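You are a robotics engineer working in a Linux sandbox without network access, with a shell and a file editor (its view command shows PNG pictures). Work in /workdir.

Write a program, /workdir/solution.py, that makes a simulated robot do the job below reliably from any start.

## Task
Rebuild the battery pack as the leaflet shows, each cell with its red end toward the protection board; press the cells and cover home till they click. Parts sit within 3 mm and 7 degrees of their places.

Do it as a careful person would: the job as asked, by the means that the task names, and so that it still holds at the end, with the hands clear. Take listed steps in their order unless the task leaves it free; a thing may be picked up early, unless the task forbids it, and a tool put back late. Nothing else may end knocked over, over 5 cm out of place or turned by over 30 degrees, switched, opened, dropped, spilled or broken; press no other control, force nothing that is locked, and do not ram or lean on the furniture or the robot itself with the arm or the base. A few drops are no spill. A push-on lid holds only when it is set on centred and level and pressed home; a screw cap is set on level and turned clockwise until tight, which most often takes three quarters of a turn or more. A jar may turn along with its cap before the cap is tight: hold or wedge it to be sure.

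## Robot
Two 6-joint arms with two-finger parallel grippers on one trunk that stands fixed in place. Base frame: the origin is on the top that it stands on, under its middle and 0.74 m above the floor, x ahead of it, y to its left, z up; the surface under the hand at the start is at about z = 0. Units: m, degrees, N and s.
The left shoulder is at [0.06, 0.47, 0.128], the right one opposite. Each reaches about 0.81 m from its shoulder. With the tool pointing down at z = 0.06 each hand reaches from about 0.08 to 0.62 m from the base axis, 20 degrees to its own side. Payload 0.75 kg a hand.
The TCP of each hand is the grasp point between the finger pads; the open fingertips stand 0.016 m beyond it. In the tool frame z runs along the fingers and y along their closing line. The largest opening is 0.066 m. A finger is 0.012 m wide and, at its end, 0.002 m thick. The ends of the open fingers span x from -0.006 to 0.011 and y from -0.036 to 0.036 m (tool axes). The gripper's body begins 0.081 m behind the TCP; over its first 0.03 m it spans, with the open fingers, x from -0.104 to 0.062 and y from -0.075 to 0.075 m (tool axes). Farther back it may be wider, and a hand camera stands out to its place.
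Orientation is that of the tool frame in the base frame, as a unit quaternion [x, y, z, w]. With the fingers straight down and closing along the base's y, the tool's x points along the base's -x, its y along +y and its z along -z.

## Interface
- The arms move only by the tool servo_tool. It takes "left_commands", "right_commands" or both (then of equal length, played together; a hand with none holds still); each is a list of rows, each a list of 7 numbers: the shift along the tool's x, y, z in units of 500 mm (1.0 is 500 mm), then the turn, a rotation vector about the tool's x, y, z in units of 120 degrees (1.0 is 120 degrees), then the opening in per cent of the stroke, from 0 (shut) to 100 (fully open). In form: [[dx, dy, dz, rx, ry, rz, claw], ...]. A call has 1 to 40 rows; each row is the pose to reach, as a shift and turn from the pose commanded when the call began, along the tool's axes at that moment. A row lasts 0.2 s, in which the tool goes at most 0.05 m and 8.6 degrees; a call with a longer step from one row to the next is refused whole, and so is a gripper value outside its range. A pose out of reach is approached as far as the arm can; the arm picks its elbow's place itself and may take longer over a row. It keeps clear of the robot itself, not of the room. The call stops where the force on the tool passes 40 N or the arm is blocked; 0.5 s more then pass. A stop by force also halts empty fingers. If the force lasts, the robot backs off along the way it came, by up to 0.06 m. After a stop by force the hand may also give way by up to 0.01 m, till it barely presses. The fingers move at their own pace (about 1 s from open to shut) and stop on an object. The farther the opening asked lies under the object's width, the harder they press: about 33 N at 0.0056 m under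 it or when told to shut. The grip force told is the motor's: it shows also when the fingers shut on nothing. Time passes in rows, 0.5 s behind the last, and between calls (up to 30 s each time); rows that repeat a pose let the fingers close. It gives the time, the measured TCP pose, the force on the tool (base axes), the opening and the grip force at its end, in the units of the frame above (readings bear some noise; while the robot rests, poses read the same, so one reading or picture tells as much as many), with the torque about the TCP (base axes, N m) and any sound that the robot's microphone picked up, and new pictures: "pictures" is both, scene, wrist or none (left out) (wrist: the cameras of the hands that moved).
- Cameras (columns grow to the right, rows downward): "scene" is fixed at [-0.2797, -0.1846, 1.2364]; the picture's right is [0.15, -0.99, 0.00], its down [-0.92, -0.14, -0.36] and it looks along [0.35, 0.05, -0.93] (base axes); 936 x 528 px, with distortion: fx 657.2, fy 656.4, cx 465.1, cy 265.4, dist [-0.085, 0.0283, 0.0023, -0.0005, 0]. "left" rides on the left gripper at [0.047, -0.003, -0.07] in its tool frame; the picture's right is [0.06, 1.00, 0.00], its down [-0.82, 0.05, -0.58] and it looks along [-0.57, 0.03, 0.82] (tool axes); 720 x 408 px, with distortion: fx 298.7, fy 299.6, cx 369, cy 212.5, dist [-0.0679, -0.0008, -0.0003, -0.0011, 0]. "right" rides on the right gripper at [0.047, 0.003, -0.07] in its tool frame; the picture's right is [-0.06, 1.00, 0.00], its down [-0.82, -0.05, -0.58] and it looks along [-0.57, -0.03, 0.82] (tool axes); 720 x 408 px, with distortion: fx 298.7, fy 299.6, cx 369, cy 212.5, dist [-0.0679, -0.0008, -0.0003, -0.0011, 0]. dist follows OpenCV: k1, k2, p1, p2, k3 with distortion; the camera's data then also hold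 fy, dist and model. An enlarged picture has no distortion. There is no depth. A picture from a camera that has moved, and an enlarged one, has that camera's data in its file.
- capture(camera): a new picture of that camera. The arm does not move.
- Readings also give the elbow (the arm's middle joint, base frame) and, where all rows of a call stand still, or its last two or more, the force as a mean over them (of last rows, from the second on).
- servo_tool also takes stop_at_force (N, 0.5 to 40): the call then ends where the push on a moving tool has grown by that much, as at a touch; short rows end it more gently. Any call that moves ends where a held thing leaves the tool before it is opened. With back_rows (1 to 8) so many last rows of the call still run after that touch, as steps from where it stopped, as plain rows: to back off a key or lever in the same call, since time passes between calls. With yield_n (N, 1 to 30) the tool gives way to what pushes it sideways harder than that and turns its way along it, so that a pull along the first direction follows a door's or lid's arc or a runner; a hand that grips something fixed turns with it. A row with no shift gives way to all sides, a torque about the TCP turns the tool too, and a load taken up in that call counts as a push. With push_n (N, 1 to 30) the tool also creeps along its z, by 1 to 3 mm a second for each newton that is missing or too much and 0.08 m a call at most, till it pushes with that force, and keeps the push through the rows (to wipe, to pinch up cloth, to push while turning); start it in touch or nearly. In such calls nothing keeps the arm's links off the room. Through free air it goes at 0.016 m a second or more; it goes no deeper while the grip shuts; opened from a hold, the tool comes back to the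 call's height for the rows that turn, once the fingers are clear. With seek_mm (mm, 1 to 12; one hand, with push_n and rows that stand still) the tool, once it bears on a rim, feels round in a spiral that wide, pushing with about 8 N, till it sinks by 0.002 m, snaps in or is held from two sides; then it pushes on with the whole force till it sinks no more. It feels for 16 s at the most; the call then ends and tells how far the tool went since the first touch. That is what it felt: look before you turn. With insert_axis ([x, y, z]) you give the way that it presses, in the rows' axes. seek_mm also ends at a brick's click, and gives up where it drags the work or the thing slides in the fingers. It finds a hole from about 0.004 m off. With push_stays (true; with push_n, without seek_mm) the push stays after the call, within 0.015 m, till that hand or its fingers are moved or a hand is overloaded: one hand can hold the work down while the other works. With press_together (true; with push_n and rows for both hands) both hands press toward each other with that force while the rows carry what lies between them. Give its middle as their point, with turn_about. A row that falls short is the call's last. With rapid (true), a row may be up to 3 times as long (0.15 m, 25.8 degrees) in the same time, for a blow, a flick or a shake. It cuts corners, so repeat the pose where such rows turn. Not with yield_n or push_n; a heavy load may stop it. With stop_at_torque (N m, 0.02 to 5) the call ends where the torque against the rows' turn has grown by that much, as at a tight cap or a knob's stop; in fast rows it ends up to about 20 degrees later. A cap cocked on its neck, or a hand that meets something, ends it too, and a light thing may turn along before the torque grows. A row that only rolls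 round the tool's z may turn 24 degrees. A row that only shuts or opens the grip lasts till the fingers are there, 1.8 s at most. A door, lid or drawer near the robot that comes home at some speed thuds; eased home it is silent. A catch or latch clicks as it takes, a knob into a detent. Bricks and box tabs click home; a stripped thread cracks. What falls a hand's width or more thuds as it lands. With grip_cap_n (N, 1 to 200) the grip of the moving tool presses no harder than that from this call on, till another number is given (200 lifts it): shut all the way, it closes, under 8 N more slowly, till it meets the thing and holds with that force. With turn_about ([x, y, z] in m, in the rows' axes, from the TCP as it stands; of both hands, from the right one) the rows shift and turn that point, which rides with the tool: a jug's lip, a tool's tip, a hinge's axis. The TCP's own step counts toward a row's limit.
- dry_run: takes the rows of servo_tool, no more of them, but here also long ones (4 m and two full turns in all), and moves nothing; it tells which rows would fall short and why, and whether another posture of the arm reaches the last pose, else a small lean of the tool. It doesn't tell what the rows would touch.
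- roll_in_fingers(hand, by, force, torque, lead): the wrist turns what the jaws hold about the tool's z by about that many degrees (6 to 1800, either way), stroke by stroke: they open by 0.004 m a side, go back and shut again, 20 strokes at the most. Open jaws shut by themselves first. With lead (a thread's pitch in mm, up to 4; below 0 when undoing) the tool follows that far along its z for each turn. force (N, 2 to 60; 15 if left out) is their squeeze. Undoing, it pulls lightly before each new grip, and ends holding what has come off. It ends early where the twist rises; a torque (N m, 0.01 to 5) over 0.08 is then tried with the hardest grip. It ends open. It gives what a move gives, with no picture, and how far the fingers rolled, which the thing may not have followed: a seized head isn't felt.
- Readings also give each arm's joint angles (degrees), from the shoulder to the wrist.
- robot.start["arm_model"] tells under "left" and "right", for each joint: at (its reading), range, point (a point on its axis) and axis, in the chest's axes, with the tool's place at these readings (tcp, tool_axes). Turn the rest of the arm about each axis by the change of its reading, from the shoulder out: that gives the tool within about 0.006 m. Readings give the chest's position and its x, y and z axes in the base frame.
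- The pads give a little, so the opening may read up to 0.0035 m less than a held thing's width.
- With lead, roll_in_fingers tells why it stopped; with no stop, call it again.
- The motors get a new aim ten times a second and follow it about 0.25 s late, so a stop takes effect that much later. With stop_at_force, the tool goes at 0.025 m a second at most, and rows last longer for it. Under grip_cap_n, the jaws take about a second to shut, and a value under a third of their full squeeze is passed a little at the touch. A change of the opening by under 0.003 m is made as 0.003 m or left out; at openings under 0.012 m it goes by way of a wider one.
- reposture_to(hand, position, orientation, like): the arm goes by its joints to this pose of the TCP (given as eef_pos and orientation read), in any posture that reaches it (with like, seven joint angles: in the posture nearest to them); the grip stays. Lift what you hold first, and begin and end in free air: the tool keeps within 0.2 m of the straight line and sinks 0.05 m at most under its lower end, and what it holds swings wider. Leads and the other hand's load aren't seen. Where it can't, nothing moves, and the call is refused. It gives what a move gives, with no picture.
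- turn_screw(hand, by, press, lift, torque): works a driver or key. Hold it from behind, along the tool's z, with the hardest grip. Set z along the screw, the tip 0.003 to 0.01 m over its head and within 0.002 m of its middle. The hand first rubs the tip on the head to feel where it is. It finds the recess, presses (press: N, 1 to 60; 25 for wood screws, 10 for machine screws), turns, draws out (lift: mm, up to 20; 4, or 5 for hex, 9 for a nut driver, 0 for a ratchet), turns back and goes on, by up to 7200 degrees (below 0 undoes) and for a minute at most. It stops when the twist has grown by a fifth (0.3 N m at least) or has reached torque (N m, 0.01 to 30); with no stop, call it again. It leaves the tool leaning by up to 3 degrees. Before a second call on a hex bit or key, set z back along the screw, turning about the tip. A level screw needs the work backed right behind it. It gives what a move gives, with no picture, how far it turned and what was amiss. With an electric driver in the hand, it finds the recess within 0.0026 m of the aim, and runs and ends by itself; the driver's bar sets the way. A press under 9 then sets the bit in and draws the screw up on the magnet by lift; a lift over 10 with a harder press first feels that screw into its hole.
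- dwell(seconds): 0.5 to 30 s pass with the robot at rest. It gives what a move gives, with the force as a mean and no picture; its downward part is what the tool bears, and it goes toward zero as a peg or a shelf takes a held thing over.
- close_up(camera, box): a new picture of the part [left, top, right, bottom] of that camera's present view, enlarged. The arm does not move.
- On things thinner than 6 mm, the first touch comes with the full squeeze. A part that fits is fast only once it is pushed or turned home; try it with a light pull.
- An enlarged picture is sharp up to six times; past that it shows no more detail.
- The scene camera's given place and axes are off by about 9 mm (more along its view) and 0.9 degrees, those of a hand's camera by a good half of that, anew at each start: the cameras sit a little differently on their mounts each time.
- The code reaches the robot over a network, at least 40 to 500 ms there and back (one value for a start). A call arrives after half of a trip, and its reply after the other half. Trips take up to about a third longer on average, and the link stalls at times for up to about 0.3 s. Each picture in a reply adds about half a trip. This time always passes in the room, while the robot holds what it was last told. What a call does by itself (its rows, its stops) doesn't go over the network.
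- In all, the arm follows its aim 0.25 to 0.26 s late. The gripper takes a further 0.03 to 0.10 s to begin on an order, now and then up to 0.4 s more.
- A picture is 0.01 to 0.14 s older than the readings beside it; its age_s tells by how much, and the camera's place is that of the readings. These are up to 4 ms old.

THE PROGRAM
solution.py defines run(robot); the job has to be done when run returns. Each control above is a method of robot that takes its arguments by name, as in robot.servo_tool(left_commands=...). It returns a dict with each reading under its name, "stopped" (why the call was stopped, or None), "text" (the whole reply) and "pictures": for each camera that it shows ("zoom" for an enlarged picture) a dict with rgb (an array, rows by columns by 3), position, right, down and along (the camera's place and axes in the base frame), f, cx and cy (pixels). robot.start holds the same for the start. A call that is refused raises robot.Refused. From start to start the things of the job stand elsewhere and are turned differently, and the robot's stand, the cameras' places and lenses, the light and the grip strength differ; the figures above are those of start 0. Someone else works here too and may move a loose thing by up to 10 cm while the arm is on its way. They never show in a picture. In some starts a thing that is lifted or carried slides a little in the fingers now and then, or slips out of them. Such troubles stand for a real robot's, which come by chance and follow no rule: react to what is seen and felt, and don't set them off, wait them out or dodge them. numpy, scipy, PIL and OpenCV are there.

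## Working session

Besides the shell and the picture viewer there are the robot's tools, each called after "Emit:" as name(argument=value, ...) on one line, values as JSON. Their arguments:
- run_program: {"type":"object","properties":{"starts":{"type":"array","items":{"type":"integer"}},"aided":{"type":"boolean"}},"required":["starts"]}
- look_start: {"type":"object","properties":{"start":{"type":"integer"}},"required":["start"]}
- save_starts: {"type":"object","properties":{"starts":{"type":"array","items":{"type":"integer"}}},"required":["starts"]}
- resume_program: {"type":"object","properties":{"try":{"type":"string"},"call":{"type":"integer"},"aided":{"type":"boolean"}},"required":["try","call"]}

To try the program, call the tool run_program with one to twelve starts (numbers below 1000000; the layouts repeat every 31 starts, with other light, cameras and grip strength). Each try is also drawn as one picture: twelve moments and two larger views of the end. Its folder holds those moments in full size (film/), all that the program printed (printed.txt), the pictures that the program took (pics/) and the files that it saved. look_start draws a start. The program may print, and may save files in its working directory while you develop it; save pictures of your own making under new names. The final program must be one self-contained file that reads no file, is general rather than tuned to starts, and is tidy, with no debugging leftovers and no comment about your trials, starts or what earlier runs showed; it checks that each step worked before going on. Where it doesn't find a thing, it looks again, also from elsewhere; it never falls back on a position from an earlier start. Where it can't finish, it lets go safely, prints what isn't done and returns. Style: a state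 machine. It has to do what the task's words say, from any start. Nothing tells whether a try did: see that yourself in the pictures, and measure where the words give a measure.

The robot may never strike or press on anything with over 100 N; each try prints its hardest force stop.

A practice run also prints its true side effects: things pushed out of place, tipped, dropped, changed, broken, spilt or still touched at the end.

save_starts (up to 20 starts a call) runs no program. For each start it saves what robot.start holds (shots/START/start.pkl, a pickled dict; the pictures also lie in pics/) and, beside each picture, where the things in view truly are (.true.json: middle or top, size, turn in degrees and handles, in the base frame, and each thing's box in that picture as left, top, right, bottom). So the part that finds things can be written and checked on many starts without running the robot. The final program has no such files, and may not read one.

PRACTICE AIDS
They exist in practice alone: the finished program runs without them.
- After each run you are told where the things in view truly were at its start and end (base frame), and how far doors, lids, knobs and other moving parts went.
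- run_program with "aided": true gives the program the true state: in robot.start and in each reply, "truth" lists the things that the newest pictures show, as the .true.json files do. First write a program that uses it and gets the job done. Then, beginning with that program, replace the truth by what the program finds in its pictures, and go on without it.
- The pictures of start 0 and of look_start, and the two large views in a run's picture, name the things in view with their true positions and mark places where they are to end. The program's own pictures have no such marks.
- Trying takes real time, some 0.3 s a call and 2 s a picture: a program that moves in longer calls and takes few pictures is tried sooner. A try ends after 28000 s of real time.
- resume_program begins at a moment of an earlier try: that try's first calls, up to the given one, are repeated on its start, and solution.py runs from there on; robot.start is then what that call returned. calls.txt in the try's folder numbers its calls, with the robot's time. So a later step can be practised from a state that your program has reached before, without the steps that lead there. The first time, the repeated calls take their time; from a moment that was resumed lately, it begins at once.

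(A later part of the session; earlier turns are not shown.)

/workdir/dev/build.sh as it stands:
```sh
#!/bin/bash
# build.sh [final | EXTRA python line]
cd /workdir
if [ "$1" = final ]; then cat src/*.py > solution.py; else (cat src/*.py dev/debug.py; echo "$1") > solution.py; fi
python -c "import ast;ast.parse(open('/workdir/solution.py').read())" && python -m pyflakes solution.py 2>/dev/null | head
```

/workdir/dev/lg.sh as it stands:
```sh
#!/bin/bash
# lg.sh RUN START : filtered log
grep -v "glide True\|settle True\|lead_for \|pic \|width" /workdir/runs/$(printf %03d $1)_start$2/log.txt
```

```bash
cd /workdir; cut -c1-330 runs/035_start420030/printed.txt | sed 's/right hand would fall short: row 1//' | head -24; dev/build.sh; dev/lg.sh 34 420030 | sed -n '/look_around/,$p' | cut -c1-200 | head -40
```

```text
(75, -27, 60) 0 [88. 22. 92.  0. 66. 88.]  (row 1: the arm would meet the robot's body; short by 0.148 m and 0.0 degrees; no clear posture reaches the last pose from here; it does with the tool turned by [0.0, 30.0, 0.0] degrees about the base axes)
(75, -27, 60) 90 [88. 22. 92. -0. 66. -2.]  (row 1: the arm would meet the robot's body; short by 0.146 m and 45.0 degrees; no clear posture reaches the last pose from here; it does with the tool turned by [0.0, 30.0, 0.0] degrees about the base axes)
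(75, -27, 60) 180 [ 88.  22.  92.  -0.  66. -92.]  (row 1: the arm would meet the robot's body; short by 0.143 m and 89.0 degrees; no clear posture reaches the last pose from here; it does with the tool turned by [0.0, 30.0, 0.0] degrees about the base axes)
(75, -27, 60) -90 [ 88.  22.  92.   0.  66. 178.]  (row 1: the arm would meet the robot's body; short by 0.143 m and 45.0 degrees; no clear posture reaches the last pose from here; it does with the tool turned by [0.0, 30.0, 0.0] degrees about the base axes)
(75, -150, 60) 0 [ 87.   2. 121.   0.  56.  87.]  (row 1: the arm would meet the robot's body; short by 0.085 m and 0.0 degrees; no clear posture reaches the last pose from here; it does with the tool turned by [0.0, 30.0, 0.0] degrees about the base axes)
(75, -150, 60) 90 [ 87.   2. 121.  -0.  57.  -3.]  (row 1: the arm would meet the robot's body; short by 0.086 m and 37.0 degrees; no clear posture reaches the last pose from here; it does with the tool turned by [0.0, 30.0, 0.0] degrees about the base axes)
(75, -150, 60) 180 [ 87.   2. 122.  -0.  56. -93.]  (row 1: joint 6 at its end (1 is at the shoulder); short by 0.094 m and 80.0 degrees; no clear posture reaches the last pose from here; it does with the tool turned by [0.0, 30.0, 0.0] degrees about the base axes)
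(75, -150, 60) -90 [ 87.   2. 122.   0.  56. 177.]  (row 1: the arm would meet the robot's body; short by 0.084 m and 36.0 degrees; no clear posture reaches the last pose from here; it does with the tool turned by [0.0, 30.0, 0.0] degrees about the base axes)
(100, -200, 60) 0 [ 82.  -6. 131.   0.  55.  82.]  (row 1: the arm would meet the robot's body; short by 0.038 m and 0.0 degrees; no clear posture reaches the last pose from here; it does with the tool turned by [-11.0, 11.0, 0.0] degrees about the base axes)
(100, -200, 60) 90 [ 82.  -6. 131.  -0.  55.  -8.]  (row 1: the arm would meet the robot's body; short by 0.037 m and 19.0 degrees; no clear posture reaches the last pose from here; it does with the tool turned by [-11.0, 11.0, 0.0] degrees about the base axes)
(100, -200, 60) 180 [ 82.  -6. 131.  -0.  55. -98.]  (row 1: joint 6 at its end (1 is at the shoulder); short by 0.074 m and 76.0 degrees; no clear posture reaches the last pose from here; it does with the tool turned by [-11.0, 11.0, 0.0] degrees about the base axes)
(100, -200, 60) -90 [ 82.  -6. 131.   0.  55. 172.]  (row 1: the arm would meet the robot's body; short by 0.036 m and 18.0 degrees; no clear posture reaches the last pose from here; it does with the tool turned by [0.0, 15.0, 0.0] degrees about the base axes)
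(0, -200, 60) 0 [103.  -5. 130.   0.  55. 102.]  (row 1: the arm would meet the robot's body; short by 0.146 m and 0.0 degrees; no clear posture reaches the last pose from here)
(0, -200, 60) 90 [103.  -5. 130.   0.  55.  13.]  (row 1: the arm would meet the robot's body; short by 0.145 m and 53.0 degrees; no clear posture reaches the last pose from here)
(0, -200, 60) 180 [103.  -5. 130.  -0.  55. -77.]  (row 1: the arm would meet the robot's body; short by 0.143 m and 104.0 degrees; no clear posture reaches the last pose from here)
(0, -200, 60) -90 [ 103.   -5.  130.   -0.   55. -167.]  (row 1: the arm would meet the robot's body; short by 0.144 m and 52.0 degrees; no clear posture reaches the last pose from here)
(-42, -185, 30) 0 [110.   3. 128.   0.  50. 110.]  (row 1: the arm would meet the robot's body; short by 0.199 m and 0.0 degrees; no clear posture reaches the last pose from here)
(-42, -185, 30) 90 [110.   3. 128.   0.  50.  20.]  (row 1: the arm would meet the robot's body; short by 0.199 m and 59.0 degrees; no clear posture reaches the last pose from here)
(-42, -185, 30) 180 [110.   3. 128.  -0.  50. -70.]  (row 1: the arm would meet the robot's body; short by 0.196 m and 117.0 degrees; no clear posture reaches the last pose from here)
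(-42, -185, 30) -90 [ 110.    3.  128.   -0.   49. -160.]  (row 1: the arm would meet the robot's body; short by 0.198 m and 59.0 degrees; no clear posture reaches the last pose from here)
(0, -200, 200) 0 [103. -15. 112.   0.  84. 103.]  (row 1: the arm would meet the robot's body; short by 0.122 m and 0.0 degrees; no clear posture reaches the last pose from here)
(0, -200, 200) 90 [103. -15. 112.   0.  84.  13.]  (row 1: the arm would meet the robot's body; short by 0.121 m and 53.0 degrees; no clear posture reaches the last pose from here)
(0, -200, 200) 180 [103. -15. 112.  -0.  84. -77.]  (row 1: the arm would meet the robot's body; short by 0.12 m and 105.0 degrees; no clear posture reaches the last pose from here)
(0, -200, 200) -90 [ 103.  -15.  112.   -0.   84. -167.]  (row 1: the arm would meet the robot's body; short by 0.121 m and 53.0 degrees; no clear posture reaches the last pose from here)
> look_around call 230
   loose co(19.8 88.7 4.7|y0.1 p-0.0 r-0.2) ce(142.9 -268.7 5.7|y-36.5 p1.5 r-0.0)
> choose call 232
   plan cell 1 of the near row right inf (142.9 -268.7 5.7|y-36.5 p1.5 r-0.0) (144.0 -274.9 2.7|t64) try 2 twist 0
> reconsider call 232
   refine_part (141.9 -266.8 9.1|y-36.5 p1.0 r0.0) 0.99/198(e0.98/58)
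> choose call 236
   plan cell 1 of the near row right 53.73 (141.9 -266.8 9.1|y-36.5 p1.0 r-0.0) (123.3 -251.1 10.0|t49) try 3 twist 0
> approach call 236
   refine_part (141.9 -266.4 9.1|y-36.1 p0.9 r-0.0) 0.95/219(e0.96/85)
   plan right 53.75 (123.2 -250.9 10.0|t49)
> grasp call 240
      settle False [1.7 2.3 0.8] 0.72
      grip True 0 15.20 (122.6 -250.9 11.0|t49)
   ! call 246 right stopped in row 3 (right hand): the held thing left the tool; the commanded pose is now the measured one ['stopped in row 3 (right hand): the held thing left the tool; the commanded
      glide False (125.5 -251.5 25.4|t49) [-10.  -29.5 -28.1] [-0.6 -1.6  2.2]
> carry call 246
> recover call 246
      grip True 25.00 25.00 (125.6 -251.3 25.2|t49)
> survey call 248
   find_shell (-0.1 0.2 -0.4|y-0.0 p0.2 r-0.1) 0.81/1049(e0.73/353) 0.44/1013(e0.19/329) 0.41/1053(e0.05/349)
   loose co(19.7 88.7 4.7|y0.1 p-0.0 r-0.2)
> search call 251
   loose co(19.7 88.7 4.7|y0.1 p-0.0 r-0.2) ce(136.3 -275.9 6.8|y-40.5 p-0.3 r-0.0)
> choose call 265
   plan cell 1 of the near row right inf (136.3 -275.9 6.8|y-40.5 p-0.3 r-0.0) (136.9 -282.1 3.6|t63) try 4 twist 0
> reconsider call 265
   refine_part (135.5 -274.3 9.1|y-40.1 p0.8 r-0.0) 0.92/228(e0.79/80)
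> choose call 268
   plan cell 1 of the near row right inf (135.5 -274.3 9.1|y-40.1 p0.8 r-0.0) (136.1 -280.6 6.0|t64) try 5 twist 0
> reconsider call 268
   refine_part (135.5 -274.2 9.1|y-40.1 p1.0 r0.0) 0.92/238(e0.82/84)
> choose call 271
   plan cell 1 of the near row right inf (135.5 -274.2 9.1|y-40.1 p1.0 r-0.0) (136.2 -280.4 6.0|t64) try 6 twist 0
> reconsider call 271
   refine_part (135.4 -273.8 9.1|y-40.1 p0.9 r0.0) 0.93/226(e0.83/81)
> choose call 274
   plan cell 1 of the near row right inf (135.4 -273.8 9.1|y-40.1 p0.9 r-0.0) (136.1 -280.1 6.0|t64) try 7 twist 0
> reconsider call 274
   refine_part (135.4 -274.0 9.1|y-40.0 p1.0 r0.0) 0.93/225(e0.84/79)
```

```bash
cd /workdir/dev; cat mc1.py; cat plan1.py | head -40; sed -n '/^  *x /p' ../runs/031_start420015/log.txt ../runs/034_start420030/log.txt | cut -c1-220; ./lg.sh 34 420034 | sed -n '/> choose call 2[0-9][0-9]/,/> inspect/p' | cut -c1-200 | tail -75
```

```text
from plan1 import *
from multiprocessing import Pool
def case(seed):
    rs=np.random.RandomState(seed); n=seed%31; B=bench(n)
    for a in B.arms: a.offsets=np.r_[rs.normal(-0.6,1.0),rs.normal(0,[.8,.8,2,2,2])]
    kind=[PCBS,CELLS,PCBS,CELLS,CELLS,PCBS,COVERS][seed%7]
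    part=rs.choice([p for p in B.loose if p.kind is kind]); T0=part.T
    for _ in range(200):
        a=rs.uniform(0,2*np.pi); d=rs.uniform(50,100); xy=T0[:2,3]+d*np.array([np.cos(a),np.sin(a)])
        T=pose((*xy,kind.rest+floor(xy)),turn(EZ,heading(T0[:3,0])+rs.uniform(-90,90)*(kind is not COVERS)))
        if len({floor(c) for c in move(T,kind.bulk[0].corners)})>1 or floor(xy)>5: continue
        if clearance(GROUND,raised(T,2)[None],kind.points)[0]<1 or clearance(B.obstacles(part),T[None],kind.points)[0]<6: continue
        break
    else: return None
    part.T=T
    if kind is not PCBS: B.loose=[p for p in B.loose if p.kind is not PCBS]; B.seats[0].filled=True
    if kind is COVERS:
        B.loose=[part]
        for s in B.seats[:-1]: s.filled=True
    return B,part
def behind(B,part):
    q=move(inv(B.arms[0].base),part.T[:3,3]); W=np.radians(76.4)
    return q,min(-((q[0]-60)*np.sin(W)-(s*q[1]+470)*np.cos(W)) for s in (1,-1))
def one(seed):
    c=case(seed)
    if c is None: return None
    B,part=c; t=time.time(); poses,costs=B.grasps(part); best=min(c.min() for c in costs.values())
    T=poses.reshape(-1,4,4)[np.min([c.ravel() for c in costs.values()],0).argmin()]
    return seed,part.kind.name[:2],best,tilt(T),*behind(B,part),part.T,time.time()-t
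if __name__=='__main__':
    with Pool(2) as P: R=[r for r in P.map(one,range(int(sys.argv[1]),int(sys.argv[2]))) if r]
    for k in ('pr','ce','co'):
        M=[r for r in R if r[1]==k]; print(k,len(M),'inf',sum(not np.isfinite(r[2]) for r in M),'>30',sum(30<r[2]<np.inf for r in M),'time %.2f'%np.mean([r[-1] for r in M]))
        for r in sorted(M,key=lambda r:r[5]):
            if r[2]>float(sys.argv[3]): print('   %d L%d cost %.0f t%.0f base(%.0f,%.0f) behind %.0f work(%.0f,%.0f|%.0f)'%(r[0],r[0]%31,r[2],r[3],*r[4][:2],r[5],*r[6][:2,3],heading(r[6][:3,0])))
from base import *
from lay import layout
def bench(n):
    st=pickle.load(open(f'../shots/{n}/start.pkl','rb')); l=layout(n)
    arms=[Arm(type('R',(),dict(start=st))(),s) for s in ('right','left')]
    for a in arms: a.base=l['Bw']
    B=Bench(arms); lf=[t for t in l['raw'] if t['name']=='battery leaflet'][0]
    LT=l['Bw']@pose(np.r_[np.array(lf['centre'][:2])*1e3,0],turn(EZ,lf['yaw']))@pose((0,-96.5,0))
    B.fixtures=dict(leaflet=[s.at(LT) for s in LEAFLET],tray=[s.at(l['tray']@pose((0,0,-20))) for s in TRAY])
    def lift(T,kind):
        T=T.copy(); 
        if kind is CELLS and 9.5<T[2,3]<13.9: T[2,3]=14
        if kind is PCBS and 1<T[2,3]<5: T[2,3]=5
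        return Part(kind,T)
    B.loose=[lift(T,CELLS) for T in l['cells']]+[lift(l['board'],PCBS),Part(COVERS,l['cover'])]
    return B
if __name__=='__main__':
  for n in map(int,sys.argv[1:]) if len(sys.argv)>1 else range(31):
    B=bench(n); t0=time.time(); out=[]
    while not all(s.filled for s in B.seats):
        p=B.plans()[0]; g=inv(p.part.T)@p.grasp
        out.append('%s%.0f/t%.0f'%(p.arm.side[0],p.cost,tilt(p.grasp))+('(%.0f,%.0f z%.1f)'%(*p.part.T[:2,3],move(g,TIP)@g[:3,2]) if p.cost>6 else ''))
        B.loose.remove(p.part); p.seat.filled=True
    print(n,'%.1fs'%(time.time()-t0),*out)
   x [ 22.3 -10.4   0.1  -0.    0.    1.2  -0.4  -0.3   0.1   0.5  -0.3  -1.7   1.9   4.2   1.3   0.2  -0.3  -0.3   0.    0.    0.    0.    0.    0.    0.    0.    0.    0.    0.    0. ] res 1.30
   x [ 23.1 -11.1   0.3   0.   -0.    1.3  -0.2  -0.2   0.    0.5  -0.3  -1.5   1.9   4.2   1.3   0.2  -0.3  -0.3   1.5   0.6  -0.2  -3.6  -1.5  -0.2   2.3  -2.5  -3.2  -0.1  -0.2  -0.2] res 1.90
   x [ 4.2 -4.1  0.1 -0.  -0.   0.5  0.4 -0.1 -0.1  1.2  0.6 -2.3 -2.6 -3.7  8.  -0.3  0.2 -0.   0.   0.   0.   0.   0.   0.   0.   0.   0.   0.   0.   0. ] res 1.74
   x [-5.9 -5.6  0.2  0.  -0.   1.8 -0.8 -0.1 -0.1  1.2  0.6 -2.2 -2.6 -3.7  8.  -0.3  0.1 -0.   0.5 -0.   0.3 -0.3 -2.2 -3.6  5.5  1.   5.9  0.4 -0.2 -0. ] res 1.74
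   refine_held (-6.3 0.3 13.5|y-179.1 p7.1 r0.1) 0.94/155(e1.00/79)
   fit_shell [ 0.9  0.2  0.3  0.3 -0.1  0.1] 0.90/500(e0.74/97)
> lay call 249
      settle False [-0.6 -1.3 -0.5] 1.13
      grip True 25.00 24.80 (-20.5 -16.3 25.7|t10)
> press call 259
   ! call 264 left None ['heard: snap'] [ 0.3 -1.  12.3]
> choose call 267
   plan cell 3 of the near row left 19.48 (-89.9 -132.4 9.1|y-5.4 p-0.0 r-0.0) (-65.7 -136.2 6.5|t31) try 1 twist 0
> approach call 267
   refine_part (-88.6 -134.1 9.1|y-2.8 p1.1 r0.0) 0.94/272(e1.00/60)
   refine_part (-88.5 -134.3 9.1|y-2.5 p1.6 r-0.0) 0.93/220(e0.93/68)
   plan left 7.56 (-88.5 -135.8 6.5|t30)
> grasp call 273
      grip True 31.10 30.60 (-87.0 -134.3 14.4|t30)
> choose call 277
   plan cell 3 of the near row left 7.54 (-88.5 -134.3 9.1|y-2.5 p1.6 r-0.0) (-88.5 -135.8 6.5|t30) try 2 twist 0
> approach call 277
   refine_part (-90.2 -134.3 9.1|y-5.4 p-2.6 r-0.0) 0.90/227(e0.97/69)
   plan left 8.11 (-90.1 -135.8 6.5|t30)
> grasp call 281
      grip True 31.80 31.30 (-90.3 -134.7 14.9|t31)
> choose call 286
   plan cell 3 of the near row left 7.99 (-90.2 -134.3 9.1|y-5.4 p-2.6 r-0.0) (-98.0 -135.0 6.9|t30) try 3 twist 0
> approach call 286
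   refine_part (-88.6 -134.4 9.1|y-2.7 p1.3 r0.0) 0.83/218(e0.69/74)
   refine_part (-89.7 -134.2 9.3|y-3.2 p0.3 r0.0) 0.90/236(e1.00/78)
   plan left 10.32 (-88.9 -135.4 6.7|t29)
> grasp call 294
   ! call 300 left None [] [ 5.6 16.2 26. ]
      grip True 31.10 30.30 (-91.0 -134.4 14.1|t30)
> choose call 302
   plan cell 3 of the near row left 8.84 (-89.7 -134.2 9.3|y-3.2 p0.3 r-0.0) (-97.4 -135.3 6.7|t31) try 4 twist 0
> approach call 302
   refine_part (-88.7 -134.1 9.1|y-2.7 p1.3 r-0.0) 0.84/217(e0.67/76)
   refine_part (-89.8 -134.1 9.1|y-3.3 p0.3 r0.0) 0.88/237(e1.00/78)
   refine_part (-89.7 -133.6 9.6|y-4.1 p-0.9 r-0.0) 0.69/197(e0.42/84) 0.95/220(e0.95/86)
   plan left 11.82 (-89.2 -134.5 7.9|t33)
> grasp call 314
   ! call 317 left None [] [ 7.  13.  23.5]
      grip True 31.10 30.90 (-91.2 -132.8 15.7|t34)
> choose call 319
   plan cell 3 of the near row left 19.16 (-89.7 -133.6 9.6|y-4.1 p-0.9 r-0.0) (-65.5 -136.8 6.6|t31) try 5 twist 0
> approach call 319
   refine_part (-88.4 -134.1 9.1|y-2.6 p1.6 r-0.0) 0.89/269(e0.98/58)
   refine_part (-89.9 -134.2 9.2|y-3.3 p0.3 r0.0) 0.83/237(e1.00/78)
   plan left 19.82 (-66.0 -136.7 7.6|t36)
> grasp call 326
      settle False [ 1.6 -0.8  2.4] 0.42
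      grip True 31.50 30.60 (-65.7 -132.2 16.0|t37)
> choose call 336
   plan cell 3 of the near row left 18.52 (-89.9 -134.2 9.2|y-3.3 p0.3 r-0.0) (-66.0 -136.7 7.6|t36) try 6 twist 0
> approach call 336
   refine_part (-89.3 -133.7 9.3|y-3.6 p-0.0 r-0.0) 0.94/270(e1.00/57)
   plan left 18.55 (-65.4 -136.3 7.6|t36)
> grasp call 340
      grip True 31.50 30.90 (-66.9 -133.7 15.9|t36)
> choose call 350
   plan cell 3 of the near row left 26.09 (-89.3 -133.7 9.3|y-3.6 p-0.0 r-0.0) (-81.3 -134.2 9.3|t37) try 7 twist 0
> approach call 350
   refine_part (-90.0 -134.2 9.3|y-3.4 p0.1 r-0.0) 0.68/219(e0.52/87) 0.90/232(e0.98/84)
   plan left 20.16 (-82.2 -135.3 8.6|t37)
> grasp call 354
      settle False [ 1.6 -0.1  2.2] 0.98
      grip True 0 17.00 (-82.3 -135.4 8.0|t37)
> carry call 362
   refine_held (-5.0 -0.1 16.2|y0.6 p-7.9 r0.0) 0.93/164(e0.96/83)
   fit_shell [ 0.3 -0.3  0.8  0.2 -0.2  0.2] 0.92/576(e0.83/75)
> lay call 365
      grip True 25.00 24.80 (-73.6 -15.7 30.7|t9)
> press call 370
   ! call 376 left None ['heard: snap'] [ 1.2 -3.8 12.4]
> choose call 379
   plan cover left 0.00 (20.5 88.8 4.7|y0.1 p0.2 r-0.0) (20.4 88.8 10.7|t0) try 1 twist 0
> inspect call 379
```

```bash
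cd /workdir; ls; wc -l src/*; ls runs | tail -20
```

```text
dev
pics
runs
shots
solution.py
src
src_bak27
src_bak29
start0
    7 src/00_head.py
  150 src/10_geom.py
   85 src/15_shapes.py
  247 src/20_vision.py
   74 src/30_kin.py
  213 src/40_arm.py
  324 src/50_plan.py
  129 src/60_sight.py
  486 src/70_job.py
 1715 total
032_start420015
032_start420016
033_start420000
033_start420008
033_start420013
033_start420021
033_start420023
034_start420024
034_start420025
034_start420026
034_start420027
034_start420028
034_start420029
034_start420030
034_start420034
034_start420036
034_start420046
034_start420048
034_start420049
035_start420030
```

```bash
cd /workdir; cat src/00_head.py src/10_geom.py src/15_shapes.py src/20_vision.py
```

```text
from itertools import chain, product

import cv2
import numpy as np
from scipy import ndimage
from scipy.optimize import least_squares, linear_sum_assignment
from scipy.spatial.transform import Rotation
# ---------------------------------------------------------------- poses (millimetres, 4 x 4)

EX, EY, EZ = np.eye(3)
DEGREES = np.array([1] * 3 + [np.pi / 180] * 3)  # turns a shift and a turn in degrees into a step


def unit(v):
    return np.asarray(v, float) / (np.linalg.norm(v) + 1e-12)


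def rot(vector):
    """Rotation matrix of a rotation vector in radians."""
    return cv2.Rodrigues(np.asarray(vector, float).reshape(3, 1))[0]


def turn(axis, degrees):
    return rot(unit(axis) * np.radians(degrees))


def rotvec(matrix):
    return Rotation.from_matrix(matrix).as_rotvec()


def pose(place=(0, 0, 0), axes=None):
    T = np.eye(4)
    T[:3, 3] = place
    if axes is not None:
        T[:3, :3] = axes
    return T


def inv(T):
    return pose(-T[:3, :3].T @ T[:3, 3], T[:3, :3].T)


def move(T, points):
    return np.asarray(points, float) @ T[:3, :3].T + T[:3, 3]


def step(six):
    """Pose of a shift (mm) and a rotation vector (radians)."""
    return pose(six[:3], rot(six[3:]))


def unstep(T):
    return np.r_[T[:3, 3], rotvec(T[:3, :3])]


def gap(A, B):
    """Distance in mm and angle in degrees between two poses."""
    d = unstep(inv(A) @ B)
    return np.linalg.norm(d[:3]), np.degrees(np.linalg.norm(d[3:]))


def blend(A, B, share):
    axes = A[:3, :3] @ rot(share * rotvec(A[:3, :3].T @ B[:3, :3]))
    return pose(A[:3, 3] + share * (B[:3, 3] - A[:3, 3]), axes)


def raised(T, height):
    return pose((0, 0, height)) @ T


def heading(direction):
    return np.degrees(np.arctan2(direction[1], direction[0]))


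def flattened(T):
    """What a pose has of a shift and a turn on the table."""
    return pose((*T[:2, 3], 0), turn(EZ, heading(T[:3, 0])))


def squared(matrix):
    u, _, v = np.linalg.svd(matrix)
    return u @ v


class Solid:
    """A convex body made of rings of corners. 'tint' names the colour measure that is higher inside its outline."""

    def __init__(self, rings, tint=None, only_top=False, hollow=False):
        self.rings = rings = np.array(rings, float)
        self.tint, self.only_top, self.hollow = tint, only_top, hollow
        self.corners = rings.reshape(-1, 3)
        self.middle = self.corners.mean(0)
        along = np.roll(rings[:-1], -1, 1) - rings[:-1]
        cap = np.cross(along[0, 0], along[0, 1])
        normals = np.vstack([cap, *np.cross(along, rings[1:] - rings[:-1]), cap])
        normals /= np.linalg.norm(normals, axis=1, keepdims=True)
        anchors = np.vstack([rings[0, 0], *rings[:-1], rings[-1, 0]])
        normals *= np.sign(((anchors - self.middle) * normals).sum(1))[:, None]
        self.normals, self.offsets = normals, (normals * anchors).sum(1)

    def at(self, T):
        return Solid(move(T, self.rings), self.tint, self.only_top, self.hollow)

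    def all_edges(self):
        """Pairs of corner numbers: those round each ring, then those from ring to ring."""
        number = np.arange(len(self.corners)).reshape(self.rings.shape[:2])
        return np.vstack([np.c_[number.ravel(), np.roll(number, -1, 1).ravel()],
                          np.c_[number[:-1].ravel(), number[1:].ravel()]])

    def edges(self, eye):
        """The edges that make the outline seen from a point."""
        front = self.normals @ eye > self.offsets
        sides = front[1:-1].reshape(len(self.rings) - 1, -1)
        bands = np.vstack([np.full_like(sides[0], front[0]), sides, np.full_like(sides[0], front[-1])])
        round_about, lengthwise = bands[1:] != bands[:-1], sides != np.roll(sides, 1, 1)
        if self.only_top:
            round_about[:-1], round_about[-1], lengthwise[:] = False, front[-1], False
        return self.all_edges()[np.r_[round_about.ravel(), lengthwise.ravel()]]

    def hides(self, eye, points, margin=0.0):
        """Whether the lines of sight from the eye to the points pass through the body."""
        room = self.offsets + margin - self.normals @ eye
        rate = (points - eye) @ self.normals.T
        rate[np.abs(rate) < 1e-9] = 1e-9
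        cut = room / rate
        enter = np.where(rate < 0, cut, 0.0).max(1)
        leave = np.where(rate > 0, cut, 1.0).min(1)
        return (enter < leave) & (enter < 0.995)

    def depth(self, points):
        """How far outside (above zero) or inside (below zero) the points lie."""
        return (points @ self.normals.T - self.offsets).max(-1)


def rectangle(x, y, z):
    return [(x[0], y[0], z), (x[1], y[0], z), (x[1], y[1], z), (x[0], y[1], z)]


def block(x, y, z, tint=None, only_top=False, hollow=False):
    return Solid([rectangle(x, y, height) for height in z], tint, only_top, hollow)


def span(middle, size):
    return middle - size / 2, middle + size / 2


def rod(profile, tint=None, sides=36):
    """A turned body along x, from pairs of x and radius."""
    a = np.linspace(0, 2 * np.pi, sides, endpoint=False)
    return Solid([np.c_[np.full(sides, x), r * np.cos(a), r * np.sin(a)] for x, r in profile], tint)


def post(x, y, z, radius, tint=None, only_top=False, sides=20):
    """A cylinder along z."""
    a = np.linspace(0, 2 * np.pi, sides, endpoint=False)
    return Solid([np.c_[x + radius * np.cos(a), y + radius * np.sin(a), np.full(sides, end)] for end in z],
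                 tint, only_top)


# ---------------------------------------------------------------- the shapes of things
# The work frame is the shell's: x toward the protection board's pegs, y toward the leaflet, z up from the table.

SIDES = (-1, 1)
SLOT_X = (56.0, -13.0, -82.0)
ROW_Y = 15.0
CRADLES = ((-150, -82), (-50, -82), (50, -82), (150, -82), (-180, 0), (-180, 75))

CELL = [rod([(-32.5, 8.25), (-31.5, 9.25), (20.5, 9.25)], "green"), rod([(20.5, 9.25), (31.5, 9.25), (32.5, 8.25)], "red")]
PCB = [block((-21.95, 21.95), (-8.92, 8.92), (0, 1.6), "green"),
       Solid([rectangle((-x, x), (-y, y), z) for x, y, z in ((11.07, 4.48, 1.6), (11.07, 4.48, 18.85), (10.2, 3.6, 19.75))],
             "cream"),
       *[post(side * 17.5, 0, (1.6, 1.7), 2.36, "red", True) for side in SIDES]]
COVER = [Solid([rectangle((-x, x), (-y, y), z) for x, y, z in ((121, 28.9, 0), (121, 28.9, 16.5), (120.5, 27.4, 18))],
               "dark"),
         block((-70.8, 40.6), (-19.3, 19.3), (18, 18.1), "light", True)]

BOARD_TOP = 5.0
KIT_BOARD = block((-220, 220), (-120, 120), (-20, BOARD_TOP), "beige", True)
JIG = [block((-136, 136), (-41.8, 41.8), (5, 14.1), "grey", True),
       block((-121.2, 121.2), (-28.7, 28.7), (14.1, 19.1), "dark", hollow=True),
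       *[block(sorted((a * 121, a * 132.2)), span(b * 14.1, 15.8), (14.1, 17.7), "red") for a in SIDES for b in SIDES]]
MARKS = [block(span(x + 13.1, 9.5), span(side * ROW_Y, 9.5), (16.8, 16.9), "red", True)
         for x in SLOT_X for side in SIDES]
CONTACTS = [block(span(x + 34.6, 3.3), span(side * ROW_Y, 13.4), (16.9, 31), "red") for x in SLOT_X for side in SIDES]
SHELL = JIG + MARKS + CONTACTS
UPRIGHTS = [*CONTACTS, block((-118.2, -115), (-22, 22), (17, 32)),
            *[block(span(x + side * 23, 7), y, (17, 28.5)) for x in SLOT_X for side in SIDES
              for y in ((-28, -24.3), (-5.7, 5.7), (24.3, 28))]]
GROUND = [block((-900, 900), (-900, 900), (-50, 0)), KIT_BOARD, JIG[0], block((-133, 133), (-29, 29), (5, 19.1)),
          block(span(185, 12), span(10, 26), (0, 11)),
          *[block(span(x + a * 24, 6), span(y + b * 8.7, 4), (0, 9.5)) for x, y in CRADLES for a in SIDES for b in SIDES]]

LEAFLET = [Solid([rectangle((-211, 211), (y, 193), z) for y, z in ((0, 0), (150, 265))])]
LEAFLET_ZONE = [Solid([rectangle((-320, 320), (y, 350), z) for y, z in ((135, 0), (285, 265))])]  # till it is found
LEAFLET_FACE = [Solid([rectangle((-211, 211), (y, y + 2), z) for y, z in ((2, 2), (151, 263.5))], "light")]
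TRAY = [block((-133.5, 133.5), (-93.5, 93.5), (0, 40), "bluish"), block((-125, 105), (-80, 85), (40, 55))]

# In the robot's base frame: the camera mast with its foot, and the feet of both arms.
ROBOT = [post(0, 0, (0, 45), 52), post(0, 0, (45, 900), 35),
         *[post(60, side * 470, (0, top), radius) for side in SIDES for top, radius in ((70, 105), (220, 65))]]

# In the tool's frame.
TIP = np.array([3.0, 0.0, 16.0])  # midway between the fingertips
STROKE = 66.0
DOWN = np.diag([-1.0, 1.0, -1.0])


def finger_ring(side, opening, up):
    """The four corners of a finger at some height over its tip."""
    back, front, inner, outer = [np.interp(up, (0, 30, 78), sizes) for sizes in (
        (-5, -15.7, -36), (5, 10.87, 25), (-0.05, 2.97, 1), (1.5, 15.34, 48))]
    inner, outer = side * (opening / 2 + inner), side * (opening / 2 + outer)
    return TIP + [(back, inner, -up), (front, inner, -up), (front, outer, -up), (back, outer, -up)]


def fingers(opening):
    """The ends of both fingers, then their roots, which only hide things."""
    ends = [Solid([finger_ring(side, opening, up) for up in (0, 30)], "dark") for side in SIDES]
    roots = [Solid([finger_ring(side, opening, 32) + (0, 0, 6), finger_ring(side, opening, 78)]) for side in SIDES]
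    return ends + roots


def hand_points(opening):
    """Points on the skin of the fingers, the camera, the gripper and the wrist, from the fingertips up."""
    rings = np.array([finger_ring(side, opening, up) for up in (0, 4, 8, 13, 19, 26, 35, 48, 62) for side in SIDES])
    middles = (rings + np.roll(rings, 1, 1))[6:] / 2
    rail = product((-36, 0, 32), (-75, -50, 50, 75), (-81, -111))
    bracket = product((-104, -70), (-24, 0, 24), (-81, -135))
    camera = product((30, 64), (-24, 24), (-55, -111))
    return np.vstack([*rings, *middles, *rail, *bracket, *camera, post(0, 0, (-230, -160), 50, sides=8).corners])


def fingertip_points(*openings):
    """Points over the ends of the fingers at some openings, with a margin to their sides."""
    across = [side * opening / 2 for side in SIDES for opening in openings]
    return TIP + list(product(np.linspace(-7, 7, 4), across, [0]))


def hand(tip, yaw, pitch=0.0, lean=0.0):
    """The tool's pose with the fingertips at a place: pitched about their closing line, leaning across it."""
    axes = turn(EZ, yaw) @ turn(EX, lean) @ turn(EY, pitch) @ DOWN
    return pose(np.array(tip, float) - axes @ TIP, axes)
# ---------------------------------------------------------------- fitting outlines of known shapes to pictures

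# Colour measures: weights of the shares of red, green and blue, and of the brightness. Of a tint's measures, at least
# one is higher inside an outline than outside; the first is what shows from afar.
TINTS = {"red": [(1, -1, 0, 0)], "green": [(-0.5, 1, -0.5, 0)], "grey": [(-1, 0, 1, 0)], "bluish": [(-3, 0, 3, 0)],
         "beige": [(1, 0, -1, 0)], "dark": [(0, 0, 0, -0.2)], "light": [(0, 0, 0, 0.2)],
         "cream": [(0, 0, 0, 0.2), (0, 0, 0, -0.1), (0.5, -1, 0.5, 0)]}
# The least and the most that a step in a measure counts for in a search, where that is not the usual.
RISE, USUAL_RISE = {"red": (-0.1, 0.2), "grey": (-0.03, 0.06), "bluish": (-0.02, 0.07)}, (-0.04, 0.08)


class View:
    """An undistorted picture with its lens, and the pose that its camera is said to have."""

    def __init__(self, rgb, f, centre, told):
        self.rgb, self.f, self.centre, self.told = np.asarray(rgb, np.float32), f, np.array(centre, float), told
        self.size = np.array(self.rgb.shape[1::-1])
        self.smooth = cv2.GaussianBlur(self.rgb, (0, 0), 0.6)

    @classmethod
    def of(cls, picture):
        axes = squared(np.c_[picture["right"], picture["down"], picture["along"]])
        told = pose(np.array(picture["position"]) * 1000, axes)
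        return cls(picture["rgb"], float(picture["f"]), (picture["cx"], picture["cy"]), told)

    def pixels(self, points):
        return points[..., :2] / np.maximum(points[..., 2:], 1.0) * self.f + self.centre

    def holds(self, pixels, border=2):
        return ((pixels > border) & (pixels < self.size - 1 - border)).all(-1)

    def sample(self, pixels, image=None):
        grid = np.asarray(pixels, np.float32)
        return cv2.remap(self.smooth if image is None else image, grid[..., 0], grid[..., 1], cv2.INTER_LINEAR,
                         borderMode=cv2.BORDER_REPLICATE)

    def levelled(self, camera, area, height, grain):
        """The picture that the camera would take looking straight down on an area, at 'grain' mm to the pixel."""
        (left, right), (near, far) = area
        x, y = np.meshgrid(np.arange(left, right, grain), np.arange(far, near, -grain))
        seen = move(inv(camera), np.stack([x, y, np.full_like(x, height)], -1))
        blur = max(0.4 * grain * self.f / np.median(np.linalg.norm(seen, axis=-1)), 0.3)
        rgb = self.sample(self.pixels(seen), cv2.GaussianBlur(self.rgb, (0, 0), blur))
        eye = camera[:3, 3]
        centre = (eye[0] - left) / grain, (far - eye[1]) / grain
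        return View(rgb, (eye[2] - height) / grain, centre, pose(eye, turn(EX, 180)))


def close_up(robot, camera, points=None):
    """A camera's whole view without distortion, or the part that holds some points given in the camera's frame."""
    lens = robot.start["pictures"][camera]
    size = np.array(lens["rgb"].shape[1::-1], float)
    corner, part = np.zeros(2), size
    if points is not None:
        flat = np.clip(points[:, :2] / np.maximum(points[:, 2:], 10), -1.3, 1.3)
        flat *= 1 + lens.get("dist", [0])[0] * (flat ** 2).sum(1, keepdims=True)
        pixels = np.clip(flat * lens["f"] + (lens["cx"], lens["cy"]), 0, size)
        part = size * np.clip((np.ptp(pixels, axis=0) / size).max(), 1 / 6, 1)
        corner = np.clip((pixels.min(0) + pixels.max(0) - part) / 2, 0, size - part)
    box = [int(round(edge)) for edge in (*corner, *(corner + part))]
    return View.of(robot.close_up(camera=camera, box=box)["pictures"]["zoom"])


def measure(rgb, tint):
    total = rgb.sum(-1, keepdims=True)
    return np.concatenate([rgb / (total + 30), np.log(total + 40)], -1) @ np.array(TINTS[tint], np.float32).T


def outline(view, solids, T, blockers=(), spacing=4.0):
    """Points on the visible outlines of solids at pose T in the camera's frame: their solids' numbers, places, directions.

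    Blockers are solids in the camera's frame that may stand in the way."""
    eye = inv(T)[:3, 3]
    owner, points, tangents = [np.zeros(0, int)], [np.zeros((0, 3))], [np.zeros((0, 3))]
    for k, solid in enumerate(solids):
        pairs = solid.edges(eye) if solid.tint else []
        if not len(pairs):
            continue
        a, b = solid.corners[pairs[:, 0]], solid.corners[pairs[:, 1]]
        ends = move(T, a), move(T, b)
        length = np.linalg.norm(view.pixels(ends[0]) - view.pixels(ends[1]), axis=1)
        total = np.cumsum(np.minimum(length, 1200)) / spacing
        count = np.diff(np.r_[0, np.round(total)]).astype(int)
        edge = np.repeat(np.arange(len(pairs)), count)
        share = (np.arange(len(edge)) - np.repeat(np.cumsum(count) - count, count) + 0.5) / count[edge]
        owner.append(np.full(len(edge), k))
        points.append(a[edge] + share[:, None] * (b - a)[edge])
        tangents.append(((b - a) / np.linalg.norm(b - a, axis=1, keepdims=True))[edge])
    owner, points, tangents = map(np.concatenate, (owner, points, tangents))
    seen = move(T, points)
    keep = (seen[:, 2] > 20) & view.holds(view.pixels(seen), 4)
    owner, points, tangents, seen = owner[keep], points[keep], tangents[keep], seen[keep]
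    keep = np.ones(len(points), bool)
    for k, solid in enumerate(solids):
        if not solid.hollow:
            keep &= ~(solid.hides(eye, points, -0.05) & (owner != k))
    for solid in blockers:
        keep &= ~solid.hides(np.zeros(3), seen, 1.0)
    return owner[keep], points[keep], tangents[keep]


def inwards(view, solids, T, owner, points, tangents):
    """The pixels of outline points, and the direction in the picture that leads from each into its solid."""
    here = view.pixels(move(T, points))
    along = view.pixels(move(T, points + 0.1 * tangents)) - here
    inward = along[:, ::-1] * (1, -1) / (np.linalg.norm(along, axis=1, keepdims=True) + 1e-12)
    middles = np.array([s.rings[-1].mean(0) if s.only_top else s.middle for s in solids])
    return here, inward * np.sign(((view.pixels(move(T, middles))[owner] - here) * inward).sum(1))[:, None]


def match(view, solids, T, reach, blockers=(), spacing=4.0):
    """Looks across each outline point, up to 'reach' pixels, for the edge that belongs there."""
    owner, points, tangents = outline(view, solids, T, blockers, spacing)
    if not len(points):
        return owner, points, tangents, np.zeros((0, 2)), np.zeros((0, 2)), np.zeros(0)
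    here, inward = inwards(view, solids, T, owner, points, tangents)
    along = inward[:, ::-1] * (1, -1)
    half = int(np.ceil(reach)) + 2
    across = np.arange(-half, half + 1)
    line = here[:, None] + across[None, :, None] * inward[:, None]
    colours = sum(view.sample(line + s * along[:, None]) for s in (-1.5, 0.0, 1.5)) / 3
    rise = view.holds(line[:, 1:-1], 1).astype(np.float32)
    for tint in {solids[k].tint for k in set(owner)}:
        mine = np.array([s.tint == tint for s in solids])[owner]
        level = measure(colours[mine], tint)
        rise[mine] *= (level[:, 2:] - level[:, :-2]).max(-1)
    inner = rise[:, 1:-1]
    peak = (inner >= rise[:, :-2]) & (inner >= rise[:, 2:])
    best = np.argmax(np.minimum(inner, 0.2) * peak * np.exp(-0.5 * (across[2:-2] / reach) ** 2), 1)
    rows = np.arange(len(best))
    strength = np.clip((inner[rows, best] - 0.015) / 0.03, 0, 1) * peak[rows, best]
    near = colours[rows[:, None], np.clip(best[:, None] + np.arange(-1, 6), 0, 2 * half)]
    return owner, points, tangents, inward, here + (across[2:-2][best] + steepest(near))[:, None] * inward, strength


def steepest(colours):
    """Where, from the middle of seven samples across an edge, the one colour turns fastest into the other."""
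    mix = (colours * (colours[:, 5] - colours[:, 1])[:, None]).sum(-1)
    rise = mix[:, 2:] - mix[:, :-2]
    best = np.argmax(rise[:, 1:4], 1)
    low, top, high = (rise[np.arange(len(best)), best + k] for k in range(3))
    return best - 1 + np.clip(0.5 * (low - high) / np.minimum(low - 2 * top + high, -1e-9), -0.5, 0.5)


class Fit:
    """The pose of a shape in the camera's frame, which points of its outline were found, and how firm the pose is."""

    def __init__(self, T, found, owner, ends, hinge, firmness):
        self.T, self.found, self.owner, self.ends, self.hinge, self.firmness = T, found, owner, ends, hinge, firmness
        self.support = float(found.mean()) if len(found) else 0.0

    def good(self, support, count=40, among=slice(None)):
        return len(self.found[among]) >= count and self.found[among].mean() >= support

    def whole(self, support, count=40):
        """Whether the edges across the shape were found too; those along it fit just as well when it is shifted."""
        return self.good(support, count) and self.good(0.7 * support, 8, self.ends)


def fit_outline(view, solids, T, doubt, reaches, blockers=(), pivot=(0, 0, 0), spacing=4.0):
    """Refines a shape's pose. 'doubt' bounds it (mm and degrees, in the shape's axes about the pivot);
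    'reaches' are the search widths of the rounds, in mm at the pivot."""
    hinge, start = pose(pivot), T
    stiffness = np.diag(1 / (np.array(doubt, float) * DEGREES) ** 2)
    firmness = np.zeros((6, 6))
    for reach in reaches:
        width = max(reach * view.f / max(np.linalg.norm(move(T, pivot)), 60), 2.0)
        _, points, _, inward, target, strength = match(view, solids, T, width, blockers, spacing)
        for narrow in (1.0, 0.7, 0.5, 0.35, 0.35):
            seen = move(T, points)
            miss = ((target - view.pixels(seen)) * inward).sum(1)
            bound = max(width * narrow, 1.3)
            weight = strength * np.clip(1 - (miss / bound) ** 2, 0, 1) ** 2 / max(bound, 2.0) ** 2
            slope = np.c_[inward, -(inward * seen[:, :2]).sum(1) / seen[:, 2]] * (view.f / seen[:, 2:]) @ T[:3, :3]
            J = np.c_[slope, np.cross(points - pivot, slope)]
            firmness = J.T @ (J * weight[:, None])
            pull = J.T @ (weight * miss) - stiffness @ unstep(inv(start @ hinge) @ T @ hinge)
            T = T @ hinge @ step(np.linalg.solve(firmness + stiffness, pull)) @ inv(hinge)
    width = max(0.5 * view.f / max(np.linalg.norm(move(T, pivot)), 60), 1.2)
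    owner, points, tangents, inward, target, strength = match(view, solids, T, 2 * width, blockers, spacing)
    miss = ((target - view.pixels(move(T, points))) * inward).sum(1)
    return Fit(T, (np.abs(miss) < width) & (strength > 0.25), owner, np.abs(tangents[:, 0]) < 0.5, hinge, firmness)


def tint_maps(image, solids, blur):
    return {tint: cv2.split(cv2.GaussianBlur(measure(image, tint), (0, 0), blur))
            for tint in {s.tint for s in solids} if tint}


def probes(view, solids, T, width, blockers=(), spacing=8.0):
    """Outline points with the image offset that leads 'width' mm inward from each, and their tints."""
    owner, points, tangents = outline(view, solids, T, blockers, spacing)
    offsets = inwards(view, solids, T, owner, points, tangents)[1] * np.maximum(width * view.f / move(T, points)[:, 2:], 1.2)
    return points, offsets, np.array([s.tint for s in solids])[owner]


def slide(view, solids, T, shifts, turns=(0,), lifts=(0,), pitch=2.0, blockers=(), pivot=(0, 0, 0)):
    """Tries a shape at a grid of places round T (in its own x and y, up to 'shifts' mm) and gives the best."""
    pixel = view.f / max(np.linalg.norm(move(T, pivot)), 60)
    points, inward, tints = probes(view, solids, T, 0.8 * pitch, blockers, max(3 * pixel, 4))
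    if len(points) < 10:
        return T
    maps = tint_maps(view.rgb, solids, max(0.45 * pitch * pixel, 0.6))
    grid = np.stack(np.meshgrid(*[np.arange(-s, s + 0.01, pitch) for s in shifts], [0.0]), -1).reshape(-1, 3)
    best = (-np.inf, T)
    for angle in turns:
        for lift in lifts:
            base = T @ pose(np.add(pivot, (0, 0, lift)), turn(EZ, angle)) @ pose(np.negative(pivot))
            at = view.pixels(move(base, points)[None] + (grid @ base[:3, :3].T)[:, None])
            score = np.zeros(len(grid))
            for tint in set(tints):
                mine = tints == tint
                rise = np.max([view.sample(at[:, mine] + inward[mine], level) - view.sample(at[:, mine] - inward[mine], level)
                               for level in maps[tint]], 0)
                score += (np.clip(rise, -0.05, 0.15) * view.holds(at[:, mine])).sum(1)
            if score.max() > best[0]:
                best = (score.max(), base @ pose(grid[score.argmax()]))
    return best[1]


def hunt(view, camera, solids, area, height, grain, headings, count):
    """The likeliest poses of a shape that lies at some height in an area of the frame in which the camera is given."""
    pad = int(max(np.linalg.norm(solid.corners, axis=1).max() for solid in solids) * 1.7 / grain) + 3
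    (left, right), (near, far) = area
    flat = view.levelled(camera, np.add(area, (-pad * grain, pad * grain)), height, grain)
    maps = tint_maps(flat.rgb, solids, 0.7)
    columns, rows = flat.size - 2 * pad
    middle = left + columns // 2 * grain, far - rows // 2 * grain, height
    best, angles = np.zeros((rows, columns), np.float32), np.zeros((rows, columns))
    for angle in headings:
        T = inv(flat.told) @ pose(middle, turn(EZ, angle))
        points, inward, tints = probes(flat, solids, T, 1.3 * grain, spacing=2.5)
        at = flat.pixels(move(T, points)) - (columns // 2, rows // 2)
        pairs = np.clip(np.round(np.c_[at + inward, at - inward]), 0, 2 * pad).astype(int)
        score = np.ones_like(best)
        for tint, (level, *_) in maps.items():
            total, (least, most) = np.zeros_like(best), RISE.get(tint, USUAL_RISE)
            mine = pairs[tints == tint]
            mine = mine[::len(mine) // 40 + 1]
            for a, b, c, d in mine:
                total += np.clip(level[b:b + rows, a:a + columns] - level[d:d + rows, c:c + columns], least, most)
            score *= np.maximum(total, 0) / (max(len(mine), 1) * most)
        angles[score > best], best = angle, np.maximum(score, best)
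    peaks = np.argwhere((best == ndimage.maximum_filter(best, 7)) & (best > 0))
    peaks = peaks[np.argsort(-best[tuple(peaks.T)])[:count]]
    return [(best[row, column], pose((left + column * grain, far - row * grain, height), turn(EZ, angles[row, column])))
            for row, column in peaks]
```

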